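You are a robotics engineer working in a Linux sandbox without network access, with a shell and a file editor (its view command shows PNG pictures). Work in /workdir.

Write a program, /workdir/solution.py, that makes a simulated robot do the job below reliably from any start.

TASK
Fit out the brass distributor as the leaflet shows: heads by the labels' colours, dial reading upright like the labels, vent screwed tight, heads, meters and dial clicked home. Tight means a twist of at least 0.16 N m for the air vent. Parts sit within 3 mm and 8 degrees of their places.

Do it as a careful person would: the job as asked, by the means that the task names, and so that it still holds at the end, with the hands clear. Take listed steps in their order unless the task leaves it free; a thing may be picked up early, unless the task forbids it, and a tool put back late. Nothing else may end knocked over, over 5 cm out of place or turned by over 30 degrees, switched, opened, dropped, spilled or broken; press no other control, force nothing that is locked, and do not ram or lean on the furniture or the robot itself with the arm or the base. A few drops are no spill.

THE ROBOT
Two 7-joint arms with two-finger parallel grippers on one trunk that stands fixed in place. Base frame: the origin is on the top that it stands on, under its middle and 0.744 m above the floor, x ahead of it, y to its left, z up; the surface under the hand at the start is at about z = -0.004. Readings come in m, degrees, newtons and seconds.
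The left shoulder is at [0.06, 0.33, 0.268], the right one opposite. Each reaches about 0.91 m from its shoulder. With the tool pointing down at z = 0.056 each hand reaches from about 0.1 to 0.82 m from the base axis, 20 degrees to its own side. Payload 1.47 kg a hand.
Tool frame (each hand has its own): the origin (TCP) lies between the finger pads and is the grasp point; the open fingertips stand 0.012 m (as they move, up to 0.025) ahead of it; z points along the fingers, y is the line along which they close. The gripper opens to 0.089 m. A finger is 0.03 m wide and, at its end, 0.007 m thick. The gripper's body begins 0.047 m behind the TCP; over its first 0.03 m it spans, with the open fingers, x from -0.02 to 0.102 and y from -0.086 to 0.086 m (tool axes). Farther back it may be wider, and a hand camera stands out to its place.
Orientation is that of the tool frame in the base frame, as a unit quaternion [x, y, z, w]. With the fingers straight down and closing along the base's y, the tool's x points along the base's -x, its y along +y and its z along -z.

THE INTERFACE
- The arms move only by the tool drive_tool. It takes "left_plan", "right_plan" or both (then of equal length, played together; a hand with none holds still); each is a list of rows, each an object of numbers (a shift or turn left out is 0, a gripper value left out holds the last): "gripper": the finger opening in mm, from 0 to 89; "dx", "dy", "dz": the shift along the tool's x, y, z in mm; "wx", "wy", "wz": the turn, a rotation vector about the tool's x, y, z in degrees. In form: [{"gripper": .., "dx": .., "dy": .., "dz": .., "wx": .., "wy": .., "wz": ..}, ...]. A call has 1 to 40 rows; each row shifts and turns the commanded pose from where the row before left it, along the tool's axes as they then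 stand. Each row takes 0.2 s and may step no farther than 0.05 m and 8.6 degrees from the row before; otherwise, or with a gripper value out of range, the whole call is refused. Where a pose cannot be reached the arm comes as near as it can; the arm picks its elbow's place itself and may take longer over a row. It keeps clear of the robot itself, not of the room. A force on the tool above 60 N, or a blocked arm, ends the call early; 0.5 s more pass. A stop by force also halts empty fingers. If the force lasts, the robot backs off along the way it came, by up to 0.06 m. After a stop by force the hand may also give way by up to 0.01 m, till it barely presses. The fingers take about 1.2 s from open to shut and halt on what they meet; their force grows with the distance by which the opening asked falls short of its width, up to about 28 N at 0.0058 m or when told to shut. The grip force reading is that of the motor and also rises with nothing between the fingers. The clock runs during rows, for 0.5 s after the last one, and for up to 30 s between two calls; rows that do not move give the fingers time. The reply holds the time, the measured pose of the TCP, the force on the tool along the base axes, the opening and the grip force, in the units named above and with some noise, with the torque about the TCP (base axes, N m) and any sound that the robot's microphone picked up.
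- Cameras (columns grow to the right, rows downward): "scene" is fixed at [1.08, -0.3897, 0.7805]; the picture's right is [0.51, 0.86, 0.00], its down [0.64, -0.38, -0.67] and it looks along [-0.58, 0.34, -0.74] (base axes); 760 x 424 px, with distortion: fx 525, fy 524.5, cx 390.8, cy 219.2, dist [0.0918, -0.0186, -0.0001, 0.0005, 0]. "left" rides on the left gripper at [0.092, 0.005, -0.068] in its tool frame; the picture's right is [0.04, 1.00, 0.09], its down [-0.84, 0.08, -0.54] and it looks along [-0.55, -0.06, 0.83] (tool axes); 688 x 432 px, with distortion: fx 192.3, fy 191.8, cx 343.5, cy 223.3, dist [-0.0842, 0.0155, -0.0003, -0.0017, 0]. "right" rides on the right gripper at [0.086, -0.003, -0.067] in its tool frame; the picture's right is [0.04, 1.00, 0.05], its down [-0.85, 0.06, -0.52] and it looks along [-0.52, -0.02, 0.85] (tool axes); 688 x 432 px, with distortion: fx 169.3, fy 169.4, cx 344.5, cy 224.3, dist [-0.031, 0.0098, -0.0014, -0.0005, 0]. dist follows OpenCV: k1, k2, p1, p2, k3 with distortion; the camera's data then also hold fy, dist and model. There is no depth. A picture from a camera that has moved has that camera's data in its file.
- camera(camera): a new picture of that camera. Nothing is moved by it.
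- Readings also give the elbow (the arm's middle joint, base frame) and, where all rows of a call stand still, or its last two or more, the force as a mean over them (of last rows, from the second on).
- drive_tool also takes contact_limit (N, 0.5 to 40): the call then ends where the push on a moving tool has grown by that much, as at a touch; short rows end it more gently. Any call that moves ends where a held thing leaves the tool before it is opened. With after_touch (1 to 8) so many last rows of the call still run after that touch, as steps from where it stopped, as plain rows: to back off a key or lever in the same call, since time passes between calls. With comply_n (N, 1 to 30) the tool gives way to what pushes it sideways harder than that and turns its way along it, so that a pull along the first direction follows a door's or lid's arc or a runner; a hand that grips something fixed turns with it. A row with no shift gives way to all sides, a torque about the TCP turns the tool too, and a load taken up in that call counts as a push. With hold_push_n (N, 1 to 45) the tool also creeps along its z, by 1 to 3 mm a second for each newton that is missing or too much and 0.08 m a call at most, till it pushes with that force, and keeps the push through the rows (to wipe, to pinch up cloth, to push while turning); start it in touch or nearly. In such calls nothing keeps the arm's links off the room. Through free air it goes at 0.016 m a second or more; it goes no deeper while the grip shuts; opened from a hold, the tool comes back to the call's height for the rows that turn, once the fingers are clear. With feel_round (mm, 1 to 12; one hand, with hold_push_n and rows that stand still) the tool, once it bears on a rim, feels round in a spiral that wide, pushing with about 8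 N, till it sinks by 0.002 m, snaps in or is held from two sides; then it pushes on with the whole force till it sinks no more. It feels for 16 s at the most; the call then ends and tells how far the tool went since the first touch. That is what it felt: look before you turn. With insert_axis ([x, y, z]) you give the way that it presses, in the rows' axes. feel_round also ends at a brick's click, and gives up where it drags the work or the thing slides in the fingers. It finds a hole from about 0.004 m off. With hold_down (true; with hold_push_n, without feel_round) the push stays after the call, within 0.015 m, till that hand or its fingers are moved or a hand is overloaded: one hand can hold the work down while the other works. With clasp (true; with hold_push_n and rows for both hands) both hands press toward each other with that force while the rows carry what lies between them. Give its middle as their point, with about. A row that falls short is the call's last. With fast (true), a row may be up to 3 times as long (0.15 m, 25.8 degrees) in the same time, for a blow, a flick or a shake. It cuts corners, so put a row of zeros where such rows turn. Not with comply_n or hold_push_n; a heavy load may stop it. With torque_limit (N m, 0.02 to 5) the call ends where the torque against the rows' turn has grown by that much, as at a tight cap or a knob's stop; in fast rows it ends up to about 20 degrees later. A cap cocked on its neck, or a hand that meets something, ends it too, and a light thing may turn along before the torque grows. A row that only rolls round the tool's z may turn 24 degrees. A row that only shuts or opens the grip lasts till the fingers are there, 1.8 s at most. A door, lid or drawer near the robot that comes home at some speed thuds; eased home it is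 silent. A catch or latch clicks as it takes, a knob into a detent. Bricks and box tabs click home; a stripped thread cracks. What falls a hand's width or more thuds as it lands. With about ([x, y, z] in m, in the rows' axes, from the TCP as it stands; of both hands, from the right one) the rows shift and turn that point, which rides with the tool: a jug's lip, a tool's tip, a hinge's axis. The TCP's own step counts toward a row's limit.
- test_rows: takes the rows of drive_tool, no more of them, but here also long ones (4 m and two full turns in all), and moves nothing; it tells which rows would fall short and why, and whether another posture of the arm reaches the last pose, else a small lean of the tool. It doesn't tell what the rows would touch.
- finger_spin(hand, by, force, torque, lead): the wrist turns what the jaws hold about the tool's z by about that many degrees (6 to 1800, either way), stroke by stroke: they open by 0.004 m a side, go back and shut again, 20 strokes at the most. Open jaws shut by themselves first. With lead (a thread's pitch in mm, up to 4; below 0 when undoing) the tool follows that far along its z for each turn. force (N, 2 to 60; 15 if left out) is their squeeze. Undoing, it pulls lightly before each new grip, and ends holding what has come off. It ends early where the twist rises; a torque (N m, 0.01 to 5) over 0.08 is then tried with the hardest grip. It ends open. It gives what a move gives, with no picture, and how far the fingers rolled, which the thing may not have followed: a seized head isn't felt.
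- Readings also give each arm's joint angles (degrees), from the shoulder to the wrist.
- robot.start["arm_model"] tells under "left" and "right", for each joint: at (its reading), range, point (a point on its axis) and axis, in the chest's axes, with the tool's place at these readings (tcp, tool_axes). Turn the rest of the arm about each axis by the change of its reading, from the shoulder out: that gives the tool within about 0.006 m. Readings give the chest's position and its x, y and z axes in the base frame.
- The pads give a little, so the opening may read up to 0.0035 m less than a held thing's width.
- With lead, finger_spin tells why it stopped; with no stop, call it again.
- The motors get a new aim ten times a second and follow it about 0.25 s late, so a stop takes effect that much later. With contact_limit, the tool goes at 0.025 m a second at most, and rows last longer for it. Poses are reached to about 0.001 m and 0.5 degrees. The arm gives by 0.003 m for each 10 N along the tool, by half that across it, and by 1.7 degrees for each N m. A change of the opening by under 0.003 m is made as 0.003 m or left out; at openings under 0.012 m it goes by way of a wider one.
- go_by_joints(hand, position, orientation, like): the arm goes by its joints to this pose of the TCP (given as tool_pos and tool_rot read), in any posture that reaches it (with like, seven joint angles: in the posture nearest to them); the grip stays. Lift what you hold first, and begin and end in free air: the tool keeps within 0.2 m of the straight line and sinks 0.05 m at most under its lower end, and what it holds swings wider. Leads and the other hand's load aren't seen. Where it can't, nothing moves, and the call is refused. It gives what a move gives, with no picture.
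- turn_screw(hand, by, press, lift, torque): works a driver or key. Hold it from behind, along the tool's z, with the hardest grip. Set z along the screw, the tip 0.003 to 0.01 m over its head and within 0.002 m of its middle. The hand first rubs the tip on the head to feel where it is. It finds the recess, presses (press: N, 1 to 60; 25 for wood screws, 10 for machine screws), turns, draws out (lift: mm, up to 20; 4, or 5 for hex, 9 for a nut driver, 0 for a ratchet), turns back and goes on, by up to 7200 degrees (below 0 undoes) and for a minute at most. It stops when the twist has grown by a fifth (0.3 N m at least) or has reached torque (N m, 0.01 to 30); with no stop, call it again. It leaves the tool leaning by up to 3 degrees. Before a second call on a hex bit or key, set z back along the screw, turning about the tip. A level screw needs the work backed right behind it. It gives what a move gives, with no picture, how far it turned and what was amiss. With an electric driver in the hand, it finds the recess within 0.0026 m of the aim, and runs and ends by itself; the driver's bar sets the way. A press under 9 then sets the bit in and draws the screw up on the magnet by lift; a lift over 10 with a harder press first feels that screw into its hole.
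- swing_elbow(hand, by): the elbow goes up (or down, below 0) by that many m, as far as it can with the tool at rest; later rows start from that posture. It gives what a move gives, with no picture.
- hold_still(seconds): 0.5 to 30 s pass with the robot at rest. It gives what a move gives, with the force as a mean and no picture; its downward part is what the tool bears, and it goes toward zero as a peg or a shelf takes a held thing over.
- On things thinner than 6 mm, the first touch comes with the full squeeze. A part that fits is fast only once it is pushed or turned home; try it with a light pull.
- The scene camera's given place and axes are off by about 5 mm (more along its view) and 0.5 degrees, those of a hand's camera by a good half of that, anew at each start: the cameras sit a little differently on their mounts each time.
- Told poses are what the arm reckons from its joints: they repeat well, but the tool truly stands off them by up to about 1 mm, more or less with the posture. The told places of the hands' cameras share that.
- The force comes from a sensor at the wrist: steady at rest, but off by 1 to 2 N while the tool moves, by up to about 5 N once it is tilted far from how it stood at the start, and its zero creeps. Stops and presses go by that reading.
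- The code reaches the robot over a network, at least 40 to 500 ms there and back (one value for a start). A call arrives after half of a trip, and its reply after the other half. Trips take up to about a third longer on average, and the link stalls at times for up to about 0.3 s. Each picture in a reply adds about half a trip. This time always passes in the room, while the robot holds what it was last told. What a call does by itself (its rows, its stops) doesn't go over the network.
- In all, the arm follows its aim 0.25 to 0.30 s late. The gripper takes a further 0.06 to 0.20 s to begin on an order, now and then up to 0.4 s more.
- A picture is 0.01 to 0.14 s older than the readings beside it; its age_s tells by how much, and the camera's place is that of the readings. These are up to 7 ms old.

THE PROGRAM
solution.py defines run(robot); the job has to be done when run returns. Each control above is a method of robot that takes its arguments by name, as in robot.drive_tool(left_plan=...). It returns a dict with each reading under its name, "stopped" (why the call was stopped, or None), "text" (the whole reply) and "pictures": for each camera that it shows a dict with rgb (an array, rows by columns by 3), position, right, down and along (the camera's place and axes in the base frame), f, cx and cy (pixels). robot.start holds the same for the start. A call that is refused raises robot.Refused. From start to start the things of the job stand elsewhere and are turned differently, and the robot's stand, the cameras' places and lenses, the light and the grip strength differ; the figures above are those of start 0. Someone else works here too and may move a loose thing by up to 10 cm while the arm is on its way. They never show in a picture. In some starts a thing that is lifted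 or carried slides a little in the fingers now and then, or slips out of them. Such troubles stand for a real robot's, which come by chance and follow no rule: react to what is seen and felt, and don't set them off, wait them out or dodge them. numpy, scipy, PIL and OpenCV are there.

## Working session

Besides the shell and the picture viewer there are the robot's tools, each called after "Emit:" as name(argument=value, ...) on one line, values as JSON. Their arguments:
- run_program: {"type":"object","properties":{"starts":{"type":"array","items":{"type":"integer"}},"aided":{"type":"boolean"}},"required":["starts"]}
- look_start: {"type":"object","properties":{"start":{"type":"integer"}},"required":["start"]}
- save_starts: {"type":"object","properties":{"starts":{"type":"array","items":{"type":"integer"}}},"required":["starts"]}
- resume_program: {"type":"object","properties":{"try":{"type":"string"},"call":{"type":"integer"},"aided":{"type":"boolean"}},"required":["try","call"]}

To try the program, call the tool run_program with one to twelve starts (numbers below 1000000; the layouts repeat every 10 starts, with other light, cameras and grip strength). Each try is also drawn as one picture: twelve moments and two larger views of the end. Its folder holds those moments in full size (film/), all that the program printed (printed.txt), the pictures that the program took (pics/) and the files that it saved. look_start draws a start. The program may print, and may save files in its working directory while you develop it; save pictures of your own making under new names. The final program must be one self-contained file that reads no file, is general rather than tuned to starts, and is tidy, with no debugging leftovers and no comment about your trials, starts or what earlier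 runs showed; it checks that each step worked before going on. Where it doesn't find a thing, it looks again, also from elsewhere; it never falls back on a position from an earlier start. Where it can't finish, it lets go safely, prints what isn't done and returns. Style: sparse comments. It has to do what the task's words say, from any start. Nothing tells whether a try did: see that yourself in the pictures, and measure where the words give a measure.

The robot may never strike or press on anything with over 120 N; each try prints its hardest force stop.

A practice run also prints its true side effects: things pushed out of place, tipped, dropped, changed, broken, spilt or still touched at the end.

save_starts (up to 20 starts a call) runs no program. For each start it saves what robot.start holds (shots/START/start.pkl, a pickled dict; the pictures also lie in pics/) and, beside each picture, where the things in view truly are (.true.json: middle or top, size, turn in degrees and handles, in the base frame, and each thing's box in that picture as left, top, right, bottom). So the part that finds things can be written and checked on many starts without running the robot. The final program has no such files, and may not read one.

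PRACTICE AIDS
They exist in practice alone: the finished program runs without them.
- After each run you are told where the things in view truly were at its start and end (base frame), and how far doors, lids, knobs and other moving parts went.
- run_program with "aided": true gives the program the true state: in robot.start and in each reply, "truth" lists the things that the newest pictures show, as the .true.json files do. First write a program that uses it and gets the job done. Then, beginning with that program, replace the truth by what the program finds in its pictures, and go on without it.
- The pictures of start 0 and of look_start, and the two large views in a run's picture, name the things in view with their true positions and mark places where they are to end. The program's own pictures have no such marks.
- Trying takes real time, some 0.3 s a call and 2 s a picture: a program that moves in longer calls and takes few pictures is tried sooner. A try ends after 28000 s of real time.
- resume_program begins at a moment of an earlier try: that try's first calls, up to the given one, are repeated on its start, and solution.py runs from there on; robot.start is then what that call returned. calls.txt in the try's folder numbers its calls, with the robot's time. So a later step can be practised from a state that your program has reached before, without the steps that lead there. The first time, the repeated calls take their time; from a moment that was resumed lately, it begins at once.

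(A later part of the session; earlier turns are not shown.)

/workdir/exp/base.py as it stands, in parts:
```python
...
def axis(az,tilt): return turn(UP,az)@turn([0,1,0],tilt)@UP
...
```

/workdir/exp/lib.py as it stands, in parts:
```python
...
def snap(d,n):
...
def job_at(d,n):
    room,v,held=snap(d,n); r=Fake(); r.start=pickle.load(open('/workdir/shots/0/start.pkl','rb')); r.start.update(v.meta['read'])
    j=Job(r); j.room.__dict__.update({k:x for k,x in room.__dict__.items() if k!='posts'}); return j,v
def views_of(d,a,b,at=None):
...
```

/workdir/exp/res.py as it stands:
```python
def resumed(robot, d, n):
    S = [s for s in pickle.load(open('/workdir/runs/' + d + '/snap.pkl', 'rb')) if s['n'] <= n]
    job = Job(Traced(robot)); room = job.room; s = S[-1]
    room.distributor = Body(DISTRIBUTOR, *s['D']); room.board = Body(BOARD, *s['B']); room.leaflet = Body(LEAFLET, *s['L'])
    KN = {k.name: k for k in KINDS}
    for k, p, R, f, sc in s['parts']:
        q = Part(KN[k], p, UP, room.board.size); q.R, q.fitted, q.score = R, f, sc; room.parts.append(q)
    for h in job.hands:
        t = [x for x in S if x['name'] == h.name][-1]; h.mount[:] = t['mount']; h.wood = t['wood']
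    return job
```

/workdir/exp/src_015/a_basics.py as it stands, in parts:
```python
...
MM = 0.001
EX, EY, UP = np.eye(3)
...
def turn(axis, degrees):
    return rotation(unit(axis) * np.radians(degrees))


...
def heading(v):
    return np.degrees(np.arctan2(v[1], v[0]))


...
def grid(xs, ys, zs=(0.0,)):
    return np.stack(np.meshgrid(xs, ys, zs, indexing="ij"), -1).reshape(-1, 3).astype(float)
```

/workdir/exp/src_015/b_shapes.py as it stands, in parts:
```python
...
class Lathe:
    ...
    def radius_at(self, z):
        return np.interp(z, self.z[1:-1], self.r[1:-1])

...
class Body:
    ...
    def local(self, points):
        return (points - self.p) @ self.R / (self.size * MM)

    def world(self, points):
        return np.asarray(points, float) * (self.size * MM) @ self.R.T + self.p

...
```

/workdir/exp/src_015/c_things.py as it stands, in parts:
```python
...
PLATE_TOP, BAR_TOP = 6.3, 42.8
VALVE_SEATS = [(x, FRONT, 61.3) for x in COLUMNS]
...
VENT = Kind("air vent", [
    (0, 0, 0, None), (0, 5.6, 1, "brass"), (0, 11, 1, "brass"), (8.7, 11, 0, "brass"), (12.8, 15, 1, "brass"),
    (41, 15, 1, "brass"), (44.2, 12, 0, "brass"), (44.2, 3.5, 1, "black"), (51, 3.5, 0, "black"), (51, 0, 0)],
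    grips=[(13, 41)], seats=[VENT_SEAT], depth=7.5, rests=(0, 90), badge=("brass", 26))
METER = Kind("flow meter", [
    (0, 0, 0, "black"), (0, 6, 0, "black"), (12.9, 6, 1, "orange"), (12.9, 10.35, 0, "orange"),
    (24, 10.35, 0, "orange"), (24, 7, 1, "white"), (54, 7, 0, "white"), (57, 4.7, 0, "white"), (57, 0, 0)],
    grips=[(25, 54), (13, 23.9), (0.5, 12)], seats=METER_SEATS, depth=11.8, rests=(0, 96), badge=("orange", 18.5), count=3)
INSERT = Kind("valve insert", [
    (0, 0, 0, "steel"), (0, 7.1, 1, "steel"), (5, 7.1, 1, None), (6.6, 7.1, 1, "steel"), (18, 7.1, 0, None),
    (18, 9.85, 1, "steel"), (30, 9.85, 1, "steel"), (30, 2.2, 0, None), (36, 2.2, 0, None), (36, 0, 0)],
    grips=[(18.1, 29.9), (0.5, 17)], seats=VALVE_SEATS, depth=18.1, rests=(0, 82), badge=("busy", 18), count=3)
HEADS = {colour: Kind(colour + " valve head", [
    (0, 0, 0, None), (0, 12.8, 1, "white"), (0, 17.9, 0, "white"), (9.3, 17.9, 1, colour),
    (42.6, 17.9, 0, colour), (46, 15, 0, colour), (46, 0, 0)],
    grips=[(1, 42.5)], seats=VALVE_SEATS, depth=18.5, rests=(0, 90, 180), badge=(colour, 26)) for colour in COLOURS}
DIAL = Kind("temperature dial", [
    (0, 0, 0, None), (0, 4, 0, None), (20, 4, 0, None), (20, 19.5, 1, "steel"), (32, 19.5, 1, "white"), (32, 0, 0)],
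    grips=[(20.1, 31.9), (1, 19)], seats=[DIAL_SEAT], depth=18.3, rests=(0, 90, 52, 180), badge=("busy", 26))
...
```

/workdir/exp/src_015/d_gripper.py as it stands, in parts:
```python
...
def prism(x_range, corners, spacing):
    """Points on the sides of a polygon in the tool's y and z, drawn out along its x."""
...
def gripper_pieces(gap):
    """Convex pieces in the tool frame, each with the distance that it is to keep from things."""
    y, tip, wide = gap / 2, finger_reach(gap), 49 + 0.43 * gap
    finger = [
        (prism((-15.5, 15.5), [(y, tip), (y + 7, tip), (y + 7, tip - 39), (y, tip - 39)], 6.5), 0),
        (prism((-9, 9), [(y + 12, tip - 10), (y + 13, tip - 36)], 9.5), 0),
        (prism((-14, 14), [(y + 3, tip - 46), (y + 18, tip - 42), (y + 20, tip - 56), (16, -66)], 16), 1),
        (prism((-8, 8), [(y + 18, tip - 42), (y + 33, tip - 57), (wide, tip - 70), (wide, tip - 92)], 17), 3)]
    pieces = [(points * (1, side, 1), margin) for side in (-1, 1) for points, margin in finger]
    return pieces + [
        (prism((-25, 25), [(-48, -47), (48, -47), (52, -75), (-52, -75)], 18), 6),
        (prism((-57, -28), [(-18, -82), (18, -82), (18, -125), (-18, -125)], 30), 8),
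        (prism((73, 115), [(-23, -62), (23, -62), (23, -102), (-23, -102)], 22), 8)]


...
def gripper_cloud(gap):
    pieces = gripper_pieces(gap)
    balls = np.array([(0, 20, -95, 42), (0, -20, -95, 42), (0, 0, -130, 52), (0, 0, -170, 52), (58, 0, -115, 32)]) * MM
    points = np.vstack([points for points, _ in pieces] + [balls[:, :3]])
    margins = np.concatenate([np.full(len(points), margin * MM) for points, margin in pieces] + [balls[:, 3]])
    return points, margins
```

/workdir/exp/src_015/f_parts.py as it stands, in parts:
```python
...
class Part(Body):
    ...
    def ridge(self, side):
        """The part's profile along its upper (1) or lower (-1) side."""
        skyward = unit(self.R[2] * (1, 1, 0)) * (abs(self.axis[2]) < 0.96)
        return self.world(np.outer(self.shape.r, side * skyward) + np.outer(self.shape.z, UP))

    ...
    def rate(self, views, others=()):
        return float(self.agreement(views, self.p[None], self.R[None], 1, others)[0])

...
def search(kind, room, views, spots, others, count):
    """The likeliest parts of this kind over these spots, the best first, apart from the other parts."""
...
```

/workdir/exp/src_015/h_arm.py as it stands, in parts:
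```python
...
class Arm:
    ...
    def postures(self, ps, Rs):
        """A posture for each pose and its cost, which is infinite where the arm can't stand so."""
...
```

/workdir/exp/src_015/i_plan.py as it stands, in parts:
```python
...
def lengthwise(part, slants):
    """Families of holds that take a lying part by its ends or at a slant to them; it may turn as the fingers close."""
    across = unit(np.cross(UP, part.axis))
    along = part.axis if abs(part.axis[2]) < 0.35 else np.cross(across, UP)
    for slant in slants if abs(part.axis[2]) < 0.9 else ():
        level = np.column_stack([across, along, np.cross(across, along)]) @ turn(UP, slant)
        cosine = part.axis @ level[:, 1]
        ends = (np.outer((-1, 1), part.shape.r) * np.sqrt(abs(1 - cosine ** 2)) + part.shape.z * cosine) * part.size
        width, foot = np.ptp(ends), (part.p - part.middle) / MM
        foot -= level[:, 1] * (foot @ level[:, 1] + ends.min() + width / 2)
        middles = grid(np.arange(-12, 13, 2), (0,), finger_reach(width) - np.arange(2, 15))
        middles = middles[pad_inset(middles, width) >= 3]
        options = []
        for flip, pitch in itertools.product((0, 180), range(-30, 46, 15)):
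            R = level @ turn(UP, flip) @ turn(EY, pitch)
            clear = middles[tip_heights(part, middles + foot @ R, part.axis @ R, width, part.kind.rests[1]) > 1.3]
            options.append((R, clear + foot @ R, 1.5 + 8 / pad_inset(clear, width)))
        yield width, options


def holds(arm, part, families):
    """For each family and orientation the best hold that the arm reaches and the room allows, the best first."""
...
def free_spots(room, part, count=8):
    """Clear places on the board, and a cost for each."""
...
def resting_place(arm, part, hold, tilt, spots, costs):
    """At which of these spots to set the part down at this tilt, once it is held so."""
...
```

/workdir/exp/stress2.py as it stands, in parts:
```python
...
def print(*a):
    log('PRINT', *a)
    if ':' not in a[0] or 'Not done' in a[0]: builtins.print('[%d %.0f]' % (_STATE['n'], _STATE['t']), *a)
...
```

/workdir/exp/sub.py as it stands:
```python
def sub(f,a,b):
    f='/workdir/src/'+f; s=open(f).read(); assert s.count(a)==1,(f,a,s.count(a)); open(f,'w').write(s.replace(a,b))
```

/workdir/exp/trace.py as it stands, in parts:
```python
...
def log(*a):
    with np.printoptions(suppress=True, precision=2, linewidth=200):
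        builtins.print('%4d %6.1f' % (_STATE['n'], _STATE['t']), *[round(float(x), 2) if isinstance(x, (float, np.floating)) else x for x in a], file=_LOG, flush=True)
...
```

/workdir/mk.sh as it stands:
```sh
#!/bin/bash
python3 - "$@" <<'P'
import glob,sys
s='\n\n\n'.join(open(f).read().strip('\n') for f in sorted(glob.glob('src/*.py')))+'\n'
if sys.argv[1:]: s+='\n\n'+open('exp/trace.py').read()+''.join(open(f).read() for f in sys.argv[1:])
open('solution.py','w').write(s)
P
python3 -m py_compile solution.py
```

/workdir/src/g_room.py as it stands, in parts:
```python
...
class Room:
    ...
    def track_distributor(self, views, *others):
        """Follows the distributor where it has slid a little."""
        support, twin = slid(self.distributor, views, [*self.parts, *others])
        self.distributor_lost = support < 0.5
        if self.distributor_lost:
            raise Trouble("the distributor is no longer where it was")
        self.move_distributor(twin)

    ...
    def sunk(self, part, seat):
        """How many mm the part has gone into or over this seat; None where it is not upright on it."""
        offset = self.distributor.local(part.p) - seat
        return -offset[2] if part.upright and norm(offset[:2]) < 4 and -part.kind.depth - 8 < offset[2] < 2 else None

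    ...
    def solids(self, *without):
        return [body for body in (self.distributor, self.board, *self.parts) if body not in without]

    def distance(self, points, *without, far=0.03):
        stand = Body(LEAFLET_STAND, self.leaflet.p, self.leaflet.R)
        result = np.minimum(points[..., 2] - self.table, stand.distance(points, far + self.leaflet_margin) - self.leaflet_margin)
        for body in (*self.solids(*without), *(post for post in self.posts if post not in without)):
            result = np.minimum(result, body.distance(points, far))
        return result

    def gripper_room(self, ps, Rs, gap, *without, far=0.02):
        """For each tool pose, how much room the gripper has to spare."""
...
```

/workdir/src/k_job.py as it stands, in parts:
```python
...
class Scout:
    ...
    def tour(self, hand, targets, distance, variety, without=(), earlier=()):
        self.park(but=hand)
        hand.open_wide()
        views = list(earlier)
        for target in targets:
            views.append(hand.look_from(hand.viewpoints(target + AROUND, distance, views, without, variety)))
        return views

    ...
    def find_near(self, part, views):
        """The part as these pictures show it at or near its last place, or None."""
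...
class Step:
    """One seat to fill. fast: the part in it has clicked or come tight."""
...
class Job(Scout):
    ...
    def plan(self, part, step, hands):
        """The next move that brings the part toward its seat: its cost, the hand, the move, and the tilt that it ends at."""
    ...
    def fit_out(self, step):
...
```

View /workdir/v/a801.png

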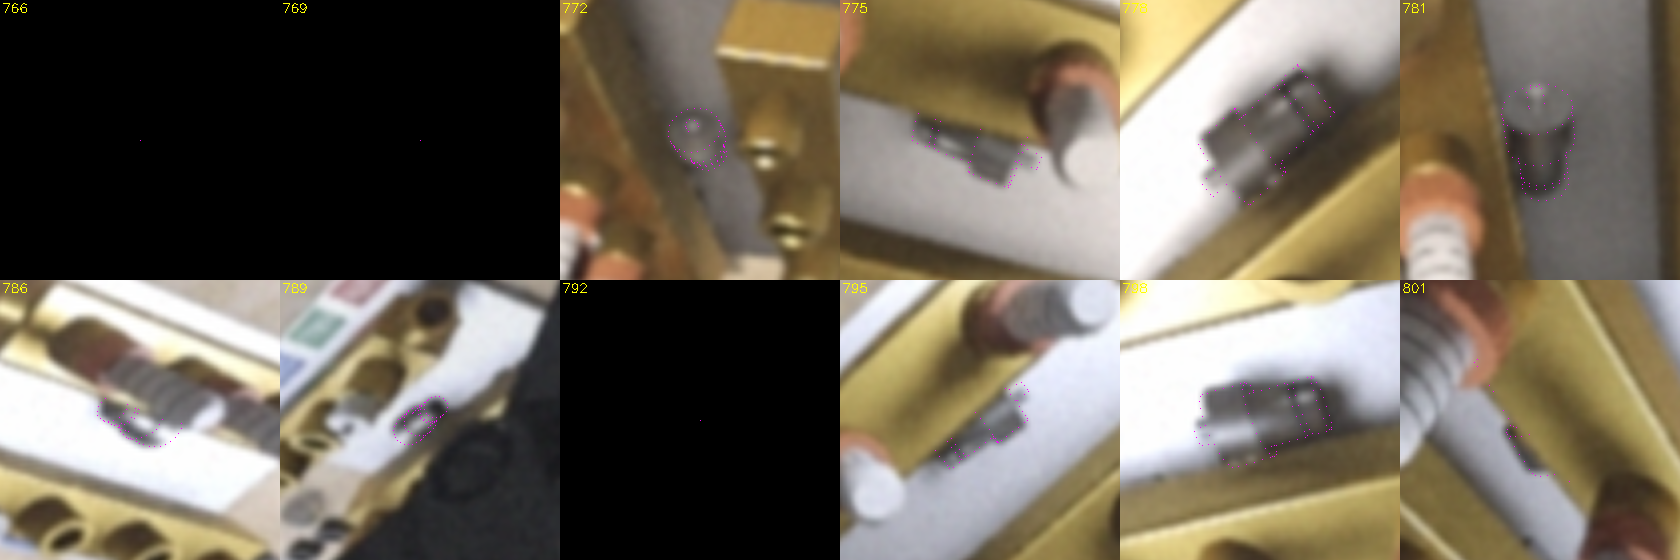

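```bash
cd /workdir && export OMP_NUM_THREADS=1 OPENBLAS_NUM_THREADS=1; cat > exp/t26.py <<'E'
exec(open('/workdir/exp/lib.py').read())
for d in sys.argv[1:]:
    d=os.path.basename(d); L=open('runs/'+d+'/log.txt').readlines()
    ns=[int(l.split()[0]) for l in L if 'PARTS' in l]
    for n in ns[:1]+ns[1:][::4]:
        try:
            job,v=job_at(d,n+(12 if n==ns[0] else 0)); room=job.room; job.rounds=2
            V=views_of(d,n-60,n)[-12:]; room.track_distributor([v for v in V[3:6]+V[9:]])
        except Exception as e: print(d,e); continue
        spots=room.distributor.world(grid(np.arange(-140,140,3),np.arange(-14,32,3)))
        out=[]
        for kind in (INSERT,DIAL):
            F=search(kind,room,V,spots,room.parts,1)
            out+=['%s %.2f %s'%(kind.name[:4],p.score,np.round(room.distributor.local(p.middle))) for p in F[:2]]
        print(d,n,' '.join(out),flush=True)
E
(python3 exp/t26.py runs/016_* runs/013_* > v/o1.txt &  python3 exp/t26.py runs/015_* > v/o2.txt; wait); cat v/o1.txt v/o2.txt
```

```text
016_start60 54 valv 0.14 [-45. -15.  67.] valv 0.12 [ 24. -14.  66.] temp 0.13 [ 80. -23.  52.] temp 0.13 [  1. -23.  54.]
016_start60 227 valv 0.19 [-101.   -5.   16.] valv 0.12 [-101.  -15.   67.] temp 0.14 [113.  -4.  22.] temp 0.13 [-84.  -4.  67.]
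016_start60 969 valv 0.27 [11. 20. 16.] valv 0.12 [42.  5. 23.] temp 0.15 [48.  5. 20.] temp 0.14 [ 7. -6. 68.]
016_start60 1200 valv 0.26 [12. 21. 16.] valv 0.15 [-128.   -6.   22.] temp 0.18 [-121.   -2.   27.] temp 0.13 [78. 10. 22.]
016_start62 54 valv 0.15 [-132.   28.   17.] valv 0.14 [133.  25.  17.] temp 0.22 [117.  29.  52.] temp 0.19 [129.  11.  15.]
016_start63 55 valv 0.15 [-30.  -3.  18.] valv 0.12 [-101.   -4.   16.] temp 0.17 [114.  27.  46.] temp 0.15 [-146.    2.   15.]
016_start63 226 valv 0.13 [112.   1.  40.] valv 0.12 [112.  -3.  16.] temp 0.14 [110.   9.  20.] temp 0.13 [-113.   11.   20.]
016_start64 54 valv 0.13 [130. -14.  16.] valv 0.10 [-95.  11.  16.] temp 0.14 [ 79. -23.  53.] temp 0.13 [-112.   -4.   22.]
016_start64 602 valv 0.13 [-48.   0.  16.] valv 0.12 [-88. -14.  66.] temp 0.17 [-122.   -9.   51.] temp 0.14 [-80. -17.  47.]
016_start66 54 valv 0.16 [-105.   -5.   17.] valv 0.15 [-110.   18.   21.] temp 0.14 [111.   9.  20.] temp 0.10 [-105.   12.   20.]
016_start69 54 valv 0.25 [129. -15.  17.] valv 0.14 [128. -12.  44.] temp 0.19 [119.   1.  27.] temp 0.17 [-96. -23.  70.]
013_start1 54 valv 0.13 [34. 31. 61.] valv 0.11 [-23.  31.  61.] temp 0.14 [14. 40. 53.] temp 0.13 [111.  10.  19.]
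013_start35 54 valv 0.21 [-104.   20.   17.] valv 0.14 [-113.    4.   16.] temp 0.25 [130. -11.  14.] temp 0.16 [ 94. -25.  72.]
013_start35 402 valv 0.12 [-139.   28.   10.] valv 0.09 [-134.   25.   47.] temp 0.15 [-113.   -3.   22.] temp 0.15 [118.  33.  47.]
013_start38 54 valv 0.14 [115.  32.  53.] valv 0.10 [112. -10.  61.] temp 0.17 [114.  27.  42.] temp 0.14 [109. -15.  54.]
013_start5 54 valv 0.19 [123.  -6.  17.] valv 0.11 [121.  19.  24.] temp 0.18 [119.  -9.  23.] temp 0.18 [112. -15.  53.]
013_start52 54 valv 0.16 [132.  14.  18.] valv 0.13 [-114.    3.   17.] temp 0.18 [-100.    7.   20.] temp 0.16 [117. -10.  45.]
013_start59 54 valv 0.16 [-106.    4.   17.] valv 0.14 [-73.  -5.  43.] temp 0.18 [-128.  -13.   46.] temp 0.16 [140. -14.  26.]
015_start60 54 valv 0.12 [-92. -15.  67.] valv 0.11 [-26. -14.  67.] temp 0.18 [110.   8.  19.] temp 0.13 [-49. -22.  53.]
015_start60 296 valv 0.11 [-122.    4.   16.] valv 0.09 [79. -8. 50.] temp 0.12 [-108.    3.   19.] temp 0.10 [ 41. -23.  66.]
015_start61 54 valv 0.11 [19. 32. 61.] valv 0.10 [127.  19.  16.] temp 0.20 [118.  24.  25.] temp 0.13 [-18.  40.  53.]
015_start61 289 valv 0.18 [-141.   32.   13.] valv 0.11 [128.  19.  17.] temp 0.16 [120.  24.  26.] temp 0.12 [-26. -24.  67.]
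015_start62 54 valv 0.15 [-131.   28.   17.] valv 0.13 [133.  26.  17.] temp 0.19 [149.  -8.  19.] temp 0.18 [117.  27.  26.]
015_start63 55 valv 0.13 [-33.  -4.  16.] valv 0.13 [-110.  -14.   62.] temp 0.19 [119.  28.  26.] temp 0.15 [-128.    6.   21.]
015_start63 130 valv 0.14 [115.  -3.  16.] valv 0.13 [118.  20.  16.] temp 0.18 [-102.    4.   26.] temp 0.15 [110.   9.  20.]
015_start63 296 valv 0.19 [-82.  -2.  17.] valv 0.13 [-125.    4.   17.] temp 0.13 [-130.   15.   15.] temp 0.12 [-117.    1.   20.]
015_start65 54 valv 0.16 [126.  -7.  17.] valv 0.11 [-133.   28.   24.] temp 0.23 [119. -11.  43.] temp 0.17 [111.   8.  18.]
015_start65 403 valv 0.13 [-90.  -1.  22.] valv 0.12 [-102.   11.   17.] temp 0.20 [10.  5. 27.] temp 0.19 [57.  3. 46.]
015_start65 656 valv 0.23 [70. -0. 17.] valv 0.16 [-15. -14.  53.] temp 0.28 [71.  4. 27.] temp 0.26 [-33.  -1.  58.]
015_start65 874 valv 0.15 [-121.   -2.   18.] valv 0.13 [-70.  -5.  44.] temp 0.20 [-33.   5.  27.] temp 0.19 [96. 12. 20.]
015_start66 54 valv 0.16 [-102.   -5.   16.] valv 0.15 [109.   7.  17.] temp 0.17 [88.  4. 26.] temp 0.15 [110.   8.  19.]
015_start66 327 valv 0.17 [116.  -5.  16.] valv 0.15 [-113.   -2.   24.] temp 0.18 [120.  -6.  25.] temp 0.15 [-107.    6.   19.]
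015_start67 54 valv 0.15 [115.  16.  16.] valv 0.13 [-131.   25.   25.] temp 0.15 [-128.   16.   18.] temp 0.14 [-112.   -3.   21.]
015_start67 520 valv 0.18 [-102.   20.   17.] valv 0.14 [-137.  -11.   25.] temp 0.21 [-115.   10.   20.] temp 0.14 [-111.   32.   54.]
015_start68 54 valv 0.13 [111.  -2.  25.] valv 0.11 [-95.  -1.  58.] temp 0.29 [112.   7.  20.] temp 0.23 [-110.    8.   21.]
015_start68 531 valv 0.10 [108.  30.  60.] valv 0.09 [-120.   31.   61.] temp 0.11 [-101.   26.   65.] temp 0.11 [-29.   4.  22.]
015_start68 771 valv 0.21 [-40.  -0.  16.] valv 0.18 [73. -0. 18.] temp 0.23 [ 4.  6. 28.] temp 0.23 [-39.   6.  29.]
015_start68 1117 valv 0.16 [-32.  -4.  18.] valv 0.15 [-86.   0.  23.] temp 0.20 [109.  30.  54.] temp 0.19 [-114.   -5.   22.]
```

```bash
cd /workdir && export OMP_NUM_THREADS=1 OPENBLAS_NUM_THREADS=1; sed -n 1100,1108p runs/016_start60/calls.txt | cut -c1-150; cat > exp/x1.py <<'E'
def run(robot):
    global LIKELY
    LIKELY = 0.15
    job = resumed(robot, '016_start60', 1104); room = job.room; D = room.distributor; job.rounds = 2
    room.parts = [p for p in room.parts if p.fitted or p.kind is not INSERT]
    h = job.hands[1]
    V = job.tour(h, D.world([(10, 10, 20)] * 3), 0.21, 4); room.track_distributor(V)
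    spots = D.world(grid(np.arange(-140, 140, 3), np.arange(-14, 32, 3)))
    F = search(INSERT, room, V, spots, room.parts, 1); print([(round(p.score, 2), np.round(D.local(p.middle))) for p in F[:3]])
    room.parts.append(F[0])
    for hand in job.hands:
        V = job.tour(hand, [F[0].middle] * 5, 0.15, 1.5, [F[0]])
        print([round(F[0].rate([v], room.solids(F[0])), 2) for v in V], job.find_near(F[0], V).score)
    job.TRIES = 5
    print(job.fit_out(Step(INSERT, VALVE_SEATS[2])))
E
./mk.sh exp/dbg.py exp/res.py exp/x1.py
```

```text
1100 2612.1 s drive_tool
1101 2612.6 s camera
1102 2615.7 s go_by_joints
1103 2616.9 s drive_tool
1104 2617.3 s camera
1105 2650.4 s go_by_joints
1106 2653.2 s go_by_joints
1107 2655.2 s drive_tool
1108 2657.7 s go_by_joints
```

Emit:
resume_program(try="016_start60", call=1104, aided=true)

```text
start 60: the program ran to its end; ended at 2895 s after 118 calls; force stops 0; side effects: none; picture: runs/017_start60/film.png
truly, at the start (base frame, m): brass distributor middle [0.496, -0.067, 0.036], turned -81.0 degrees; valve insert middle [0.643, -0.298, 0.022], turned -136.0 degrees; valve insert middle [0.666, -0.381, 0.022], turned 61.0 degrees; valve insert middle [0.559, -0.318, 0.022], turned 129.0 degrees; red valve head middle [0.6, 0.101, 0.022], turned -46.0 degrees; flow meter middle [0.517, -0.27, 0.014], turned -24.0 degrees; green valve head middle [0.472, 0.168, 0.022], turned -158.0 degrees; flow meter middle [0.447, -0.355, 0.014], turned -174.0 degrees; blue valve head middle [0.602, 0.224, 0.018], turned 50.0 degrees; flow meter middle [0.464, -0.404, 0.014], turned 44.0 degrees; air vent middle [0.393, 0.103, 0.019], turned 30.0 degrees; temperature dial middle [0.381, 0.248, 0.02], turned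 -167.0 degrees; distributor parts board middle [0.51, -0.076, 0.011], turned 98.0 degrees; distributor leaflet middle [0.214, -0.027, 0.129], turned 106.0 degrees
truly, at the end (base frame, m): brass distributor middle [0.497, -0.064, 0.036], turned -81.0 degrees; valve insert middle [0.518, -0.072, 0.021], turned -164.0 degrees; valve insert middle [0.451, 0.023, 0.066], turned 1.0 degrees; valve insert middle [0.461, -0.037, 0.066], turned -25.0 degrees; red valve head middle [0.599, 0.103, 0.022], turned -46.0 degrees; flow meter middle [0.53, 0.036, 0.078], turned 2.0 degrees; green valve head middle [0.472, 0.17, 0.022], turned -158.0 degrees; flow meter middle [0.539, -0.024, 0.078], turned 43.0 degrees; blue valve head middle [0.604, 0.224, 0.018], turned 52.0 degrees; flow meter middle [0.549, -0.085, 0.078], turned 2.0 degrees; air vent middle [0.56, -0.149, 0.073], turned -35.0 degrees; temperature dial middle [0.381, 0.249, 0.02], turned -167.0 degrees; distributor parts board middle [0.51, -0.074, 0.011], turned 98.0 degrees; distributor leaflet middle [0.214, -0.027, 0.129], turned 106.0 degrees
[12 2641] [(np.float64(0.25), array([11., 20., 16.])), (np.float64(0.08), array([ 4., 32., 60.])), (np.float64(0.08), array([40., 21., 23.]))]
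[31 2680] [0.22, 0.25, 0.26, 0.21, 0.23] 0.30249167097802604
[49 2720] [0.21, 0.29, 0.27, 0.24, 0.28] 0.2944478438433516
[61 2754] valve insert: the fingertips can't be brought there
[77 2791] valve insert: the fingertips can't be brought there
[90 2824] valve insert: the fingertips can't be brought there
[105 2859] valve insert: the fingertips can't be brought there
[118 2894] valve insert: the fingertips can't be brought there
[118 2894] None
```

```bash
cd /workdir && export OMP_NUM_THREADS=1 OPENBLAS_NUM_THREADS=1; cat > exp/t27.py <<'E'
exec(open('/workdir/exp/lib.py').read())
job,v=job_at('016_start60',1104); room=job.room; D=room.distributor
room.parts = [p for p in room.parts if p.fitted or p.kind is not INSERT]
S=pickle.load(open('runs/017_start60/snap.pkl','rb'))[-1]
k,p,R,f,sc=[x for x in S['parts'] if x[0]=='valve insert' and not x[3]][0]
part=Part(INSERT,p,R[:,2],D.size); room.parts.append(part); print(D.local(part.middle),part.axis@D.R,sc)
for h in job.hands:
    H=list(holds(h,part,lengthwise(part,(0,)))); print(h.name,len(H))
    for width,options in lengthwise(part,(0,)):
        for R,feet,costs in options:
            if not len(feet): print('   none'); continue
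            ps=part.p-feet@R.T*MM
            r=room.gripper_room(ps,R,width+5,part,far=0.005); k=r.argmax()
            pts,mg=gripper_cloud(round(width+5)); d=room.distance(pts@R.T+ps[k],part,far=0.07)-mg; i=d.argmin()
            print('  ',np.round(R[:,0]@D.R,2),len(feet),'room %.1f'%(r.max()*1000),pts[i]*1000,D.local(pts[i]@R.T+ps[k]),h.postures(ps[k][None],R[None])[1])
    for x in H[:3]: print(x.cost, resting_place(h,part,x,82,*free_spots(room,part)).cost)
E
python3 exp/t27.py; cat exp/t17.py
```

```text
[11.383 20.375 16.032] [ 0.988 -0.082  0.131] 0.2989275259409889
left 0
   [ 0.14  0.86 -0.5 ] 39 room -12.1 [ 15.5   -20.5    -9.644] [-8.423 54.497 30.22 ] [0.429]
   [ 0.11  0.96 -0.26] 39 room -15.4 [  0. -20. -95.] [-21.909  41.743 127.899] [0.021]
   [ 0.08  1.   -0.  ] 39 room -0.4 [ 25. -32. -47.] [-28.08   36.723  79.559] [0.005]
   [0.05 0.97 0.26] 39 room -4.0 [-25. -32. -47.] [-31.274 -19.475  68.415] [0.014]
   [0.01 0.87 0.5 ] 39 room -8.6 [15.5   27.5   23.784] [39.411 39.015 26.404] [0.525]
   [-0.03  0.71  0.7 ] 39 room -12.2 [  0. -20. -95.] [-26.195 -53.35  100.6  ] [0.658]
   [-0.01 -0.87 -0.5 ] 39 room -8.6 [-15.5   -27.5    23.784] [39.411 39.015 26.404] [0.525]
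   [-0.05 -0.97 -0.26] 39 room -4.0 [ 25.  32. -47.] [-31.274 -19.475  68.415] [0.014]
   [-0.08 -1.    0.  ] 39 room -0.4 [-25.  32. -47.] [-28.08   36.723  79.559] [0.005]
   [-0.11 -0.96  0.26] 39 room -15.4 [  0.  20. -95.] [-21.909  41.743 127.899] [0.021]
   [-0.14 -0.86  0.5 ] 39 room -12.1 [-15.5    20.5    -9.644] [-8.423 54.497 30.22 ] [0.441]
   [-0.15 -0.7   0.7 ] 39 room -11.1 [-15.5    27.5    -9.644] [-16.316  47.108  31.651] [inf]
right 0
   [ 0.14  0.86 -0.5 ] 39 room -12.1 [ 15.5   -20.5    -9.644] [-8.423 54.497 30.22 ] [0.167]
   [ 0.11  0.96 -0.26] 39 room -15.4 [  0. -20. -95.] [-21.909  41.743 127.899] [0.]
   [ 0.08  1.   -0.  ] 39 room -0.4 [ 25. -32. -47.] [-28.08   36.723  79.559] [0.006]
   [0.05 0.97 0.26] 39 room -4.0 [-25. -32. -47.] [-31.274 -19.475  68.415] [0.068]
   [0.01 0.87 0.5 ] 39 room -8.6 [15.5   27.5   23.784] [39.411 39.015 26.404] [0.514]
   [-0.03  0.71  0.7 ] 39 room -12.2 [  0. -20. -95.] [-26.195 -53.35  100.6  ] [0.936]
   [-0.01 -0.87 -0.5 ] 39 room -8.6 [-15.5   -27.5    23.784] [39.411 39.015 26.404] [0.514]
   [-0.05 -0.97 -0.26] 39 room -4.0 [ 25.  32. -47.] [-31.274 -19.475  68.415] [0.068]
   [-0.08 -1.    0.  ] 39 room -0.4 [-25.  32. -47.] [-28.08   36.723  79.559] [0.006]
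   [-0.11 -0.96  0.26] 39 room -15.4 [  0.  20. -95.] [-21.909  41.743 127.899] [0.074]
   [-0.14 -0.86  0.5 ] 39 room -12.1 [-15.5    20.5    -9.644] [-8.423 54.497 30.22 ] [0.388]
   [-0.15 -0.7   0.7 ] 39 room -11.1 [-15.5    27.5    -9.644] [-16.316  47.108  31.651] [inf]
exec(open('/workdir/exp/lib.py').read())
rng=np.random.default_rng(int(sys.argv[1])); res=collections.defaultdict(list); t0=time.time(); bad=[]
while time.time()-t0<float(sys.argv[2]):
    d='010_start%d'%rng.choice([0,4,7,8,9,22,23]); kind=[VENT,METER,INSERT,HEADS['green'],DIAL][rng.integers(5)]
    S=[s for s in pickle.load(open('runs/'+d+'/snap.pkl','rb')) if s['held'] and s['held'][0]==kind.name]; n=S[rng.integers(len(S))]['n']
    j,v=job_at(d,n); room=j.room; room.leaflet_margin=0.001; tilt=rng.choice(kind.rests[1:])
    seat=next(s for s in kind.seats[kind is HEADS['green']:] if not any(p.kind is kind and room.sunk(p,np.array(s)) for p in room.parts))
    spot=room.board.world((rng.uniform(-420,420),rng.uniform(-170,170),0))
    ps,Rs=settled(kind,room,spot[None],rng.uniform(0,360),tilt); p=Part(kind,ps[0],Rs[0][:,2],room.board.size)
    ax=p.world(UP*np.linspace(0,p.shape.length,6)[:,None])
    if any((o.distance(ax)<p.shape.radius*MM).any() for o in [*room.parts,Body(LEAFLET_STAND,room.leaflet.p,room.leaflet.R)]): continue
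    if p.middle[2]>room.board.p[2]+0.032: continue
    room.parts.append(p); step=Step(kind,seat); seq=''; first=(d,n,kind.name,p.p.copy(),p.axis.copy()); im=topmap(room,kind.name[:4]+str(tilt),0.003)
    for i in range(6):
        c,h,m,t=j.plan(p,step,j.hands)
        if not np.isfinite(c): seq+='X'; break
        if t is None: seq+='S'; break
        seq+='L' if t else 'U'; T=m.place.R@m.hold.R.T
        if t or p.upright: room.spots_tried.append(m.place.p+T@(p.middle-m.hold.p))
        p.p,p.R=m.place.p+T@(p.p-m.hold.p),T@p.R
    res[kind.name[:5],int(tilt)].append(seq)
    if seq[-1]!='S':
        cv2.circle(im,(int((first[3][1]+0.6)/0.003),int(first[3][0]/0.003)),22,(0,255,0)); bad.append((first,seq,im))
for k in sorted(res): print(k,dict(collections.Counter(res[k])))
pickle.dump(bad,open('v/bad%s.pkl'%sys.argv[1],'wb'))
```

```bash
cd /workdir && export OMP_NUM_THREADS=1 OPENBLAS_NUM_THREADS=1; python3 - <<'E'
import sys; sys.path.insert(0,'exp')
from sub import sub
sub('d_gripper.py','''(prism((-25, 25), [(-48, -47), (48, -47), (52, -75), (-52, -75)], 18), 6),''','''(prism((-21, 25), [(-48, -47), (48, -47), (52, -75), (-52, -75)], 14), 4),''')
sub('i_plan.py','''itertools.product((0, 180), range(-30, 46, 15)):''','''itertools.product((0, 180), (-30, -15, -6, 0, 6, 15, 30, 45)):''')
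E
cat > exp/t28.py <<'E'
exec(open('/workdir/exp/lib.py').read())
rng=np.random.default_rng(int(sys.argv[1])); res=collections.defaultdict(list); t0=time.time(); bad=[]
while time.time()-t0<float(sys.argv[2]):
    d='010_start%d'%rng.choice([0,4,7,8,9,22,23]); kind=[VENT,METER,METER,INSERT,INSERT,HEADS['green'],HEADS['blue'],DIAL][rng.integers(8)]
    S=[s for s in pickle.load(open('runs/'+d+'/snap.pkl','rb')) if s['held'] and s['held'][0]==kind.name]; n=S[rng.integers(len(S))]['n']
    j,v=job_at(d,n); room=j.room; room.leaflet_margin=0.001; D=room.distributor
    seat=next(s for s in kind.seats[{HEADS['green']:1,HEADS['blue']:2}.get(kind,0):] if not any(p.kind is kind and room.sunk(p,np.array(s)) for p in room.parts))
    tilt=rng.choice(kind.rests+kind.rests[1:2]*3)
    for _ in range(300):
        a=turn(UP,rng.uniform(0,360))@turn(EY,tilt)@UP
        p=Part(kind,D.world((rng.uniform(-125,125),rng.uniform(-35,50),0)),a,D.size)
        p.p[2]+=D.world((0,0,PLATE_TOP))[2]-p.ridge(-1)[:,2].min()+1e-4
        z=np.linspace(0,p.shape.length,30); skin=np.vstack([p.world(np.column_stack([p.shape.radius_at(z)*np.cos(t),p.shape.radius_at(z)*np.sin(t),z])) for t in np.arange(0,6.28,0.3)])
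        if D.distance(skin).min()>-2e-4: break
    else: continue
    room.parts.append(p); step=Step(kind,seat)
    c,h,m,t=j.plan(p,step,j.hands)
    seq='X' if not np.isfinite(c) else 'S' if t is None else 'L' if t else 'U'
    res[kind.name[:5],int(tilt)].append(seq)
    if seq=='X': bad.append((d,n,kind.name,p.p,p.axis)); print(kind.name,tilt,D.local(p.middle).round(),round(heading(p.axis@D.R)),flush=True)
for k in sorted(res): print(k,dict(collections.Counter(res[k])))
pickle.dump(bad,open('v/bad%s.pkl'%sys.argv[1],'wb'))
E
(python3 exp/t28.py 1 500 > v/o1.txt &  python3 exp/t28.py 2 500 > v/o2.txt; wait); cat v/o1.txt v/o2.txt
```

```text
green valve head 90 [-80.  10.  24.] -6
flow meter 96 [-69.  -2.  16.] -172
flow meter 96 [-31.   7.  16.] 173
blue valve head 90 [-111.    5.   24.] 180
temperature dial 90 [-65.   7.  26.] 5
green valve head 90 [-54.   8.  24.] 173
flow meter 96 [45. 14. 16.] -173
temperature dial 90 [-11.   5.  26.] 98
blue valve head 90 [-45.   8.  24.] -8
blue valve head 90 [-15.   8.  24.] -175
flow meter 96 [76.  8. 16.] 25
temperature dial 90 [-75.   5.  26.] 170
valve insert 82 [-53.  19.  16.] -11
flow meter 96 [11. 14. 16.] 157
flow meter 96 [69. 15. 16.] -174
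('air v', 0) {'S': 4, 'U': 4}
('air v', 90) {'L': 21, 'U': 1}
('blue ', 0) {'S': 8}
('blue ', 90) {'X': 3, 'L': 16, 'U': 2}
('blue ', 180) {'L': 5}
('flow ', 0) {'S': 18}
('flow ', 96) {'L': 64, 'X': 6, 'U': 6}
('green', 0) {'S': 9}
('green', 90) {'X': 2, 'L': 20, 'U': 4}
('green', 180) {'L': 4}
('tempe', 0) {'S': 4}
('tempe', 52) {'U': 2}
('tempe', 90) {'L': 13, 'U': 1, 'X': 3}
('tempe', 180) {'L': 4}
('valve', 0) {'U': 18, 'S': 5}
('valve', 82) {'L': 67, 'X': 1, 'U': 1}
flow meter 96 [58.  5. 17.] -6
temperature dial 180 [-81.  25.  22.] 108
temperature dial 52 [14.  3. 20.] 59
flow meter 96 [34. 11. 17.] 21
temperature dial 52 [107.   3.  21.] 140
temperature dial 52 [76.  4. 21.] 45
flow meter 96 [70.  2. 16.] -173
temperature dial 90 [-68.  13.  26.] 93
blue valve head 90 [ 2.  7. 24.] 5
temperature dial 52 [-113.   21.   19.] -73
temperature dial 90 [33. 13. 26.] -70
blue valve head 90 [16.  9. 24.] 168
temperature dial 90 [21.  7. 26.] 7
temperature dial 52 [67.  5. 19.] 11
temperature dial 90 [-46.  13.  26.] -52
temperature dial 90 [11.  6. 26.] 170
flow meter 96 [-22.  11.  16.] 25
temperature dial 90 [-8. 13. 26.] -37
temperature dial 90 [50. 14. 26.] -106
temperature dial 52 [48.  7. 19.] 176
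blue valve head 90 [-21.   6.  24.] -175
('air v', 0) {'S': 3, 'U': 4}
('air v', 90) {'L': 38, 'U': 3}
('blue ', 0) {'S': 5, 'U': 1}
('blue ', 90) {'L': 20, 'U': 2, 'X': 3}
('blue ', 180) {'L': 4}
('flow ', 0) {'S': 22}
('flow ', 96) {'X': 4, 'L': 55, 'U': 2}
('green', 0) {'S': 6}
('green', 90) {'L': 23, 'U': 5}
('green', 180) {'L': 7}
('tempe', 0) {'S': 12}
('tempe', 52) {'L': 2, 'X': 6, 'U': 1}
('tempe', 90) {'L': 18, 'X': 7, 'U': 1}
('tempe', 180) {'X': 1, 'L': 3}
('valve', 0) {'U': 3, 'S': 10}
('valve', 82) {'L': 52, 'U': 5}
```

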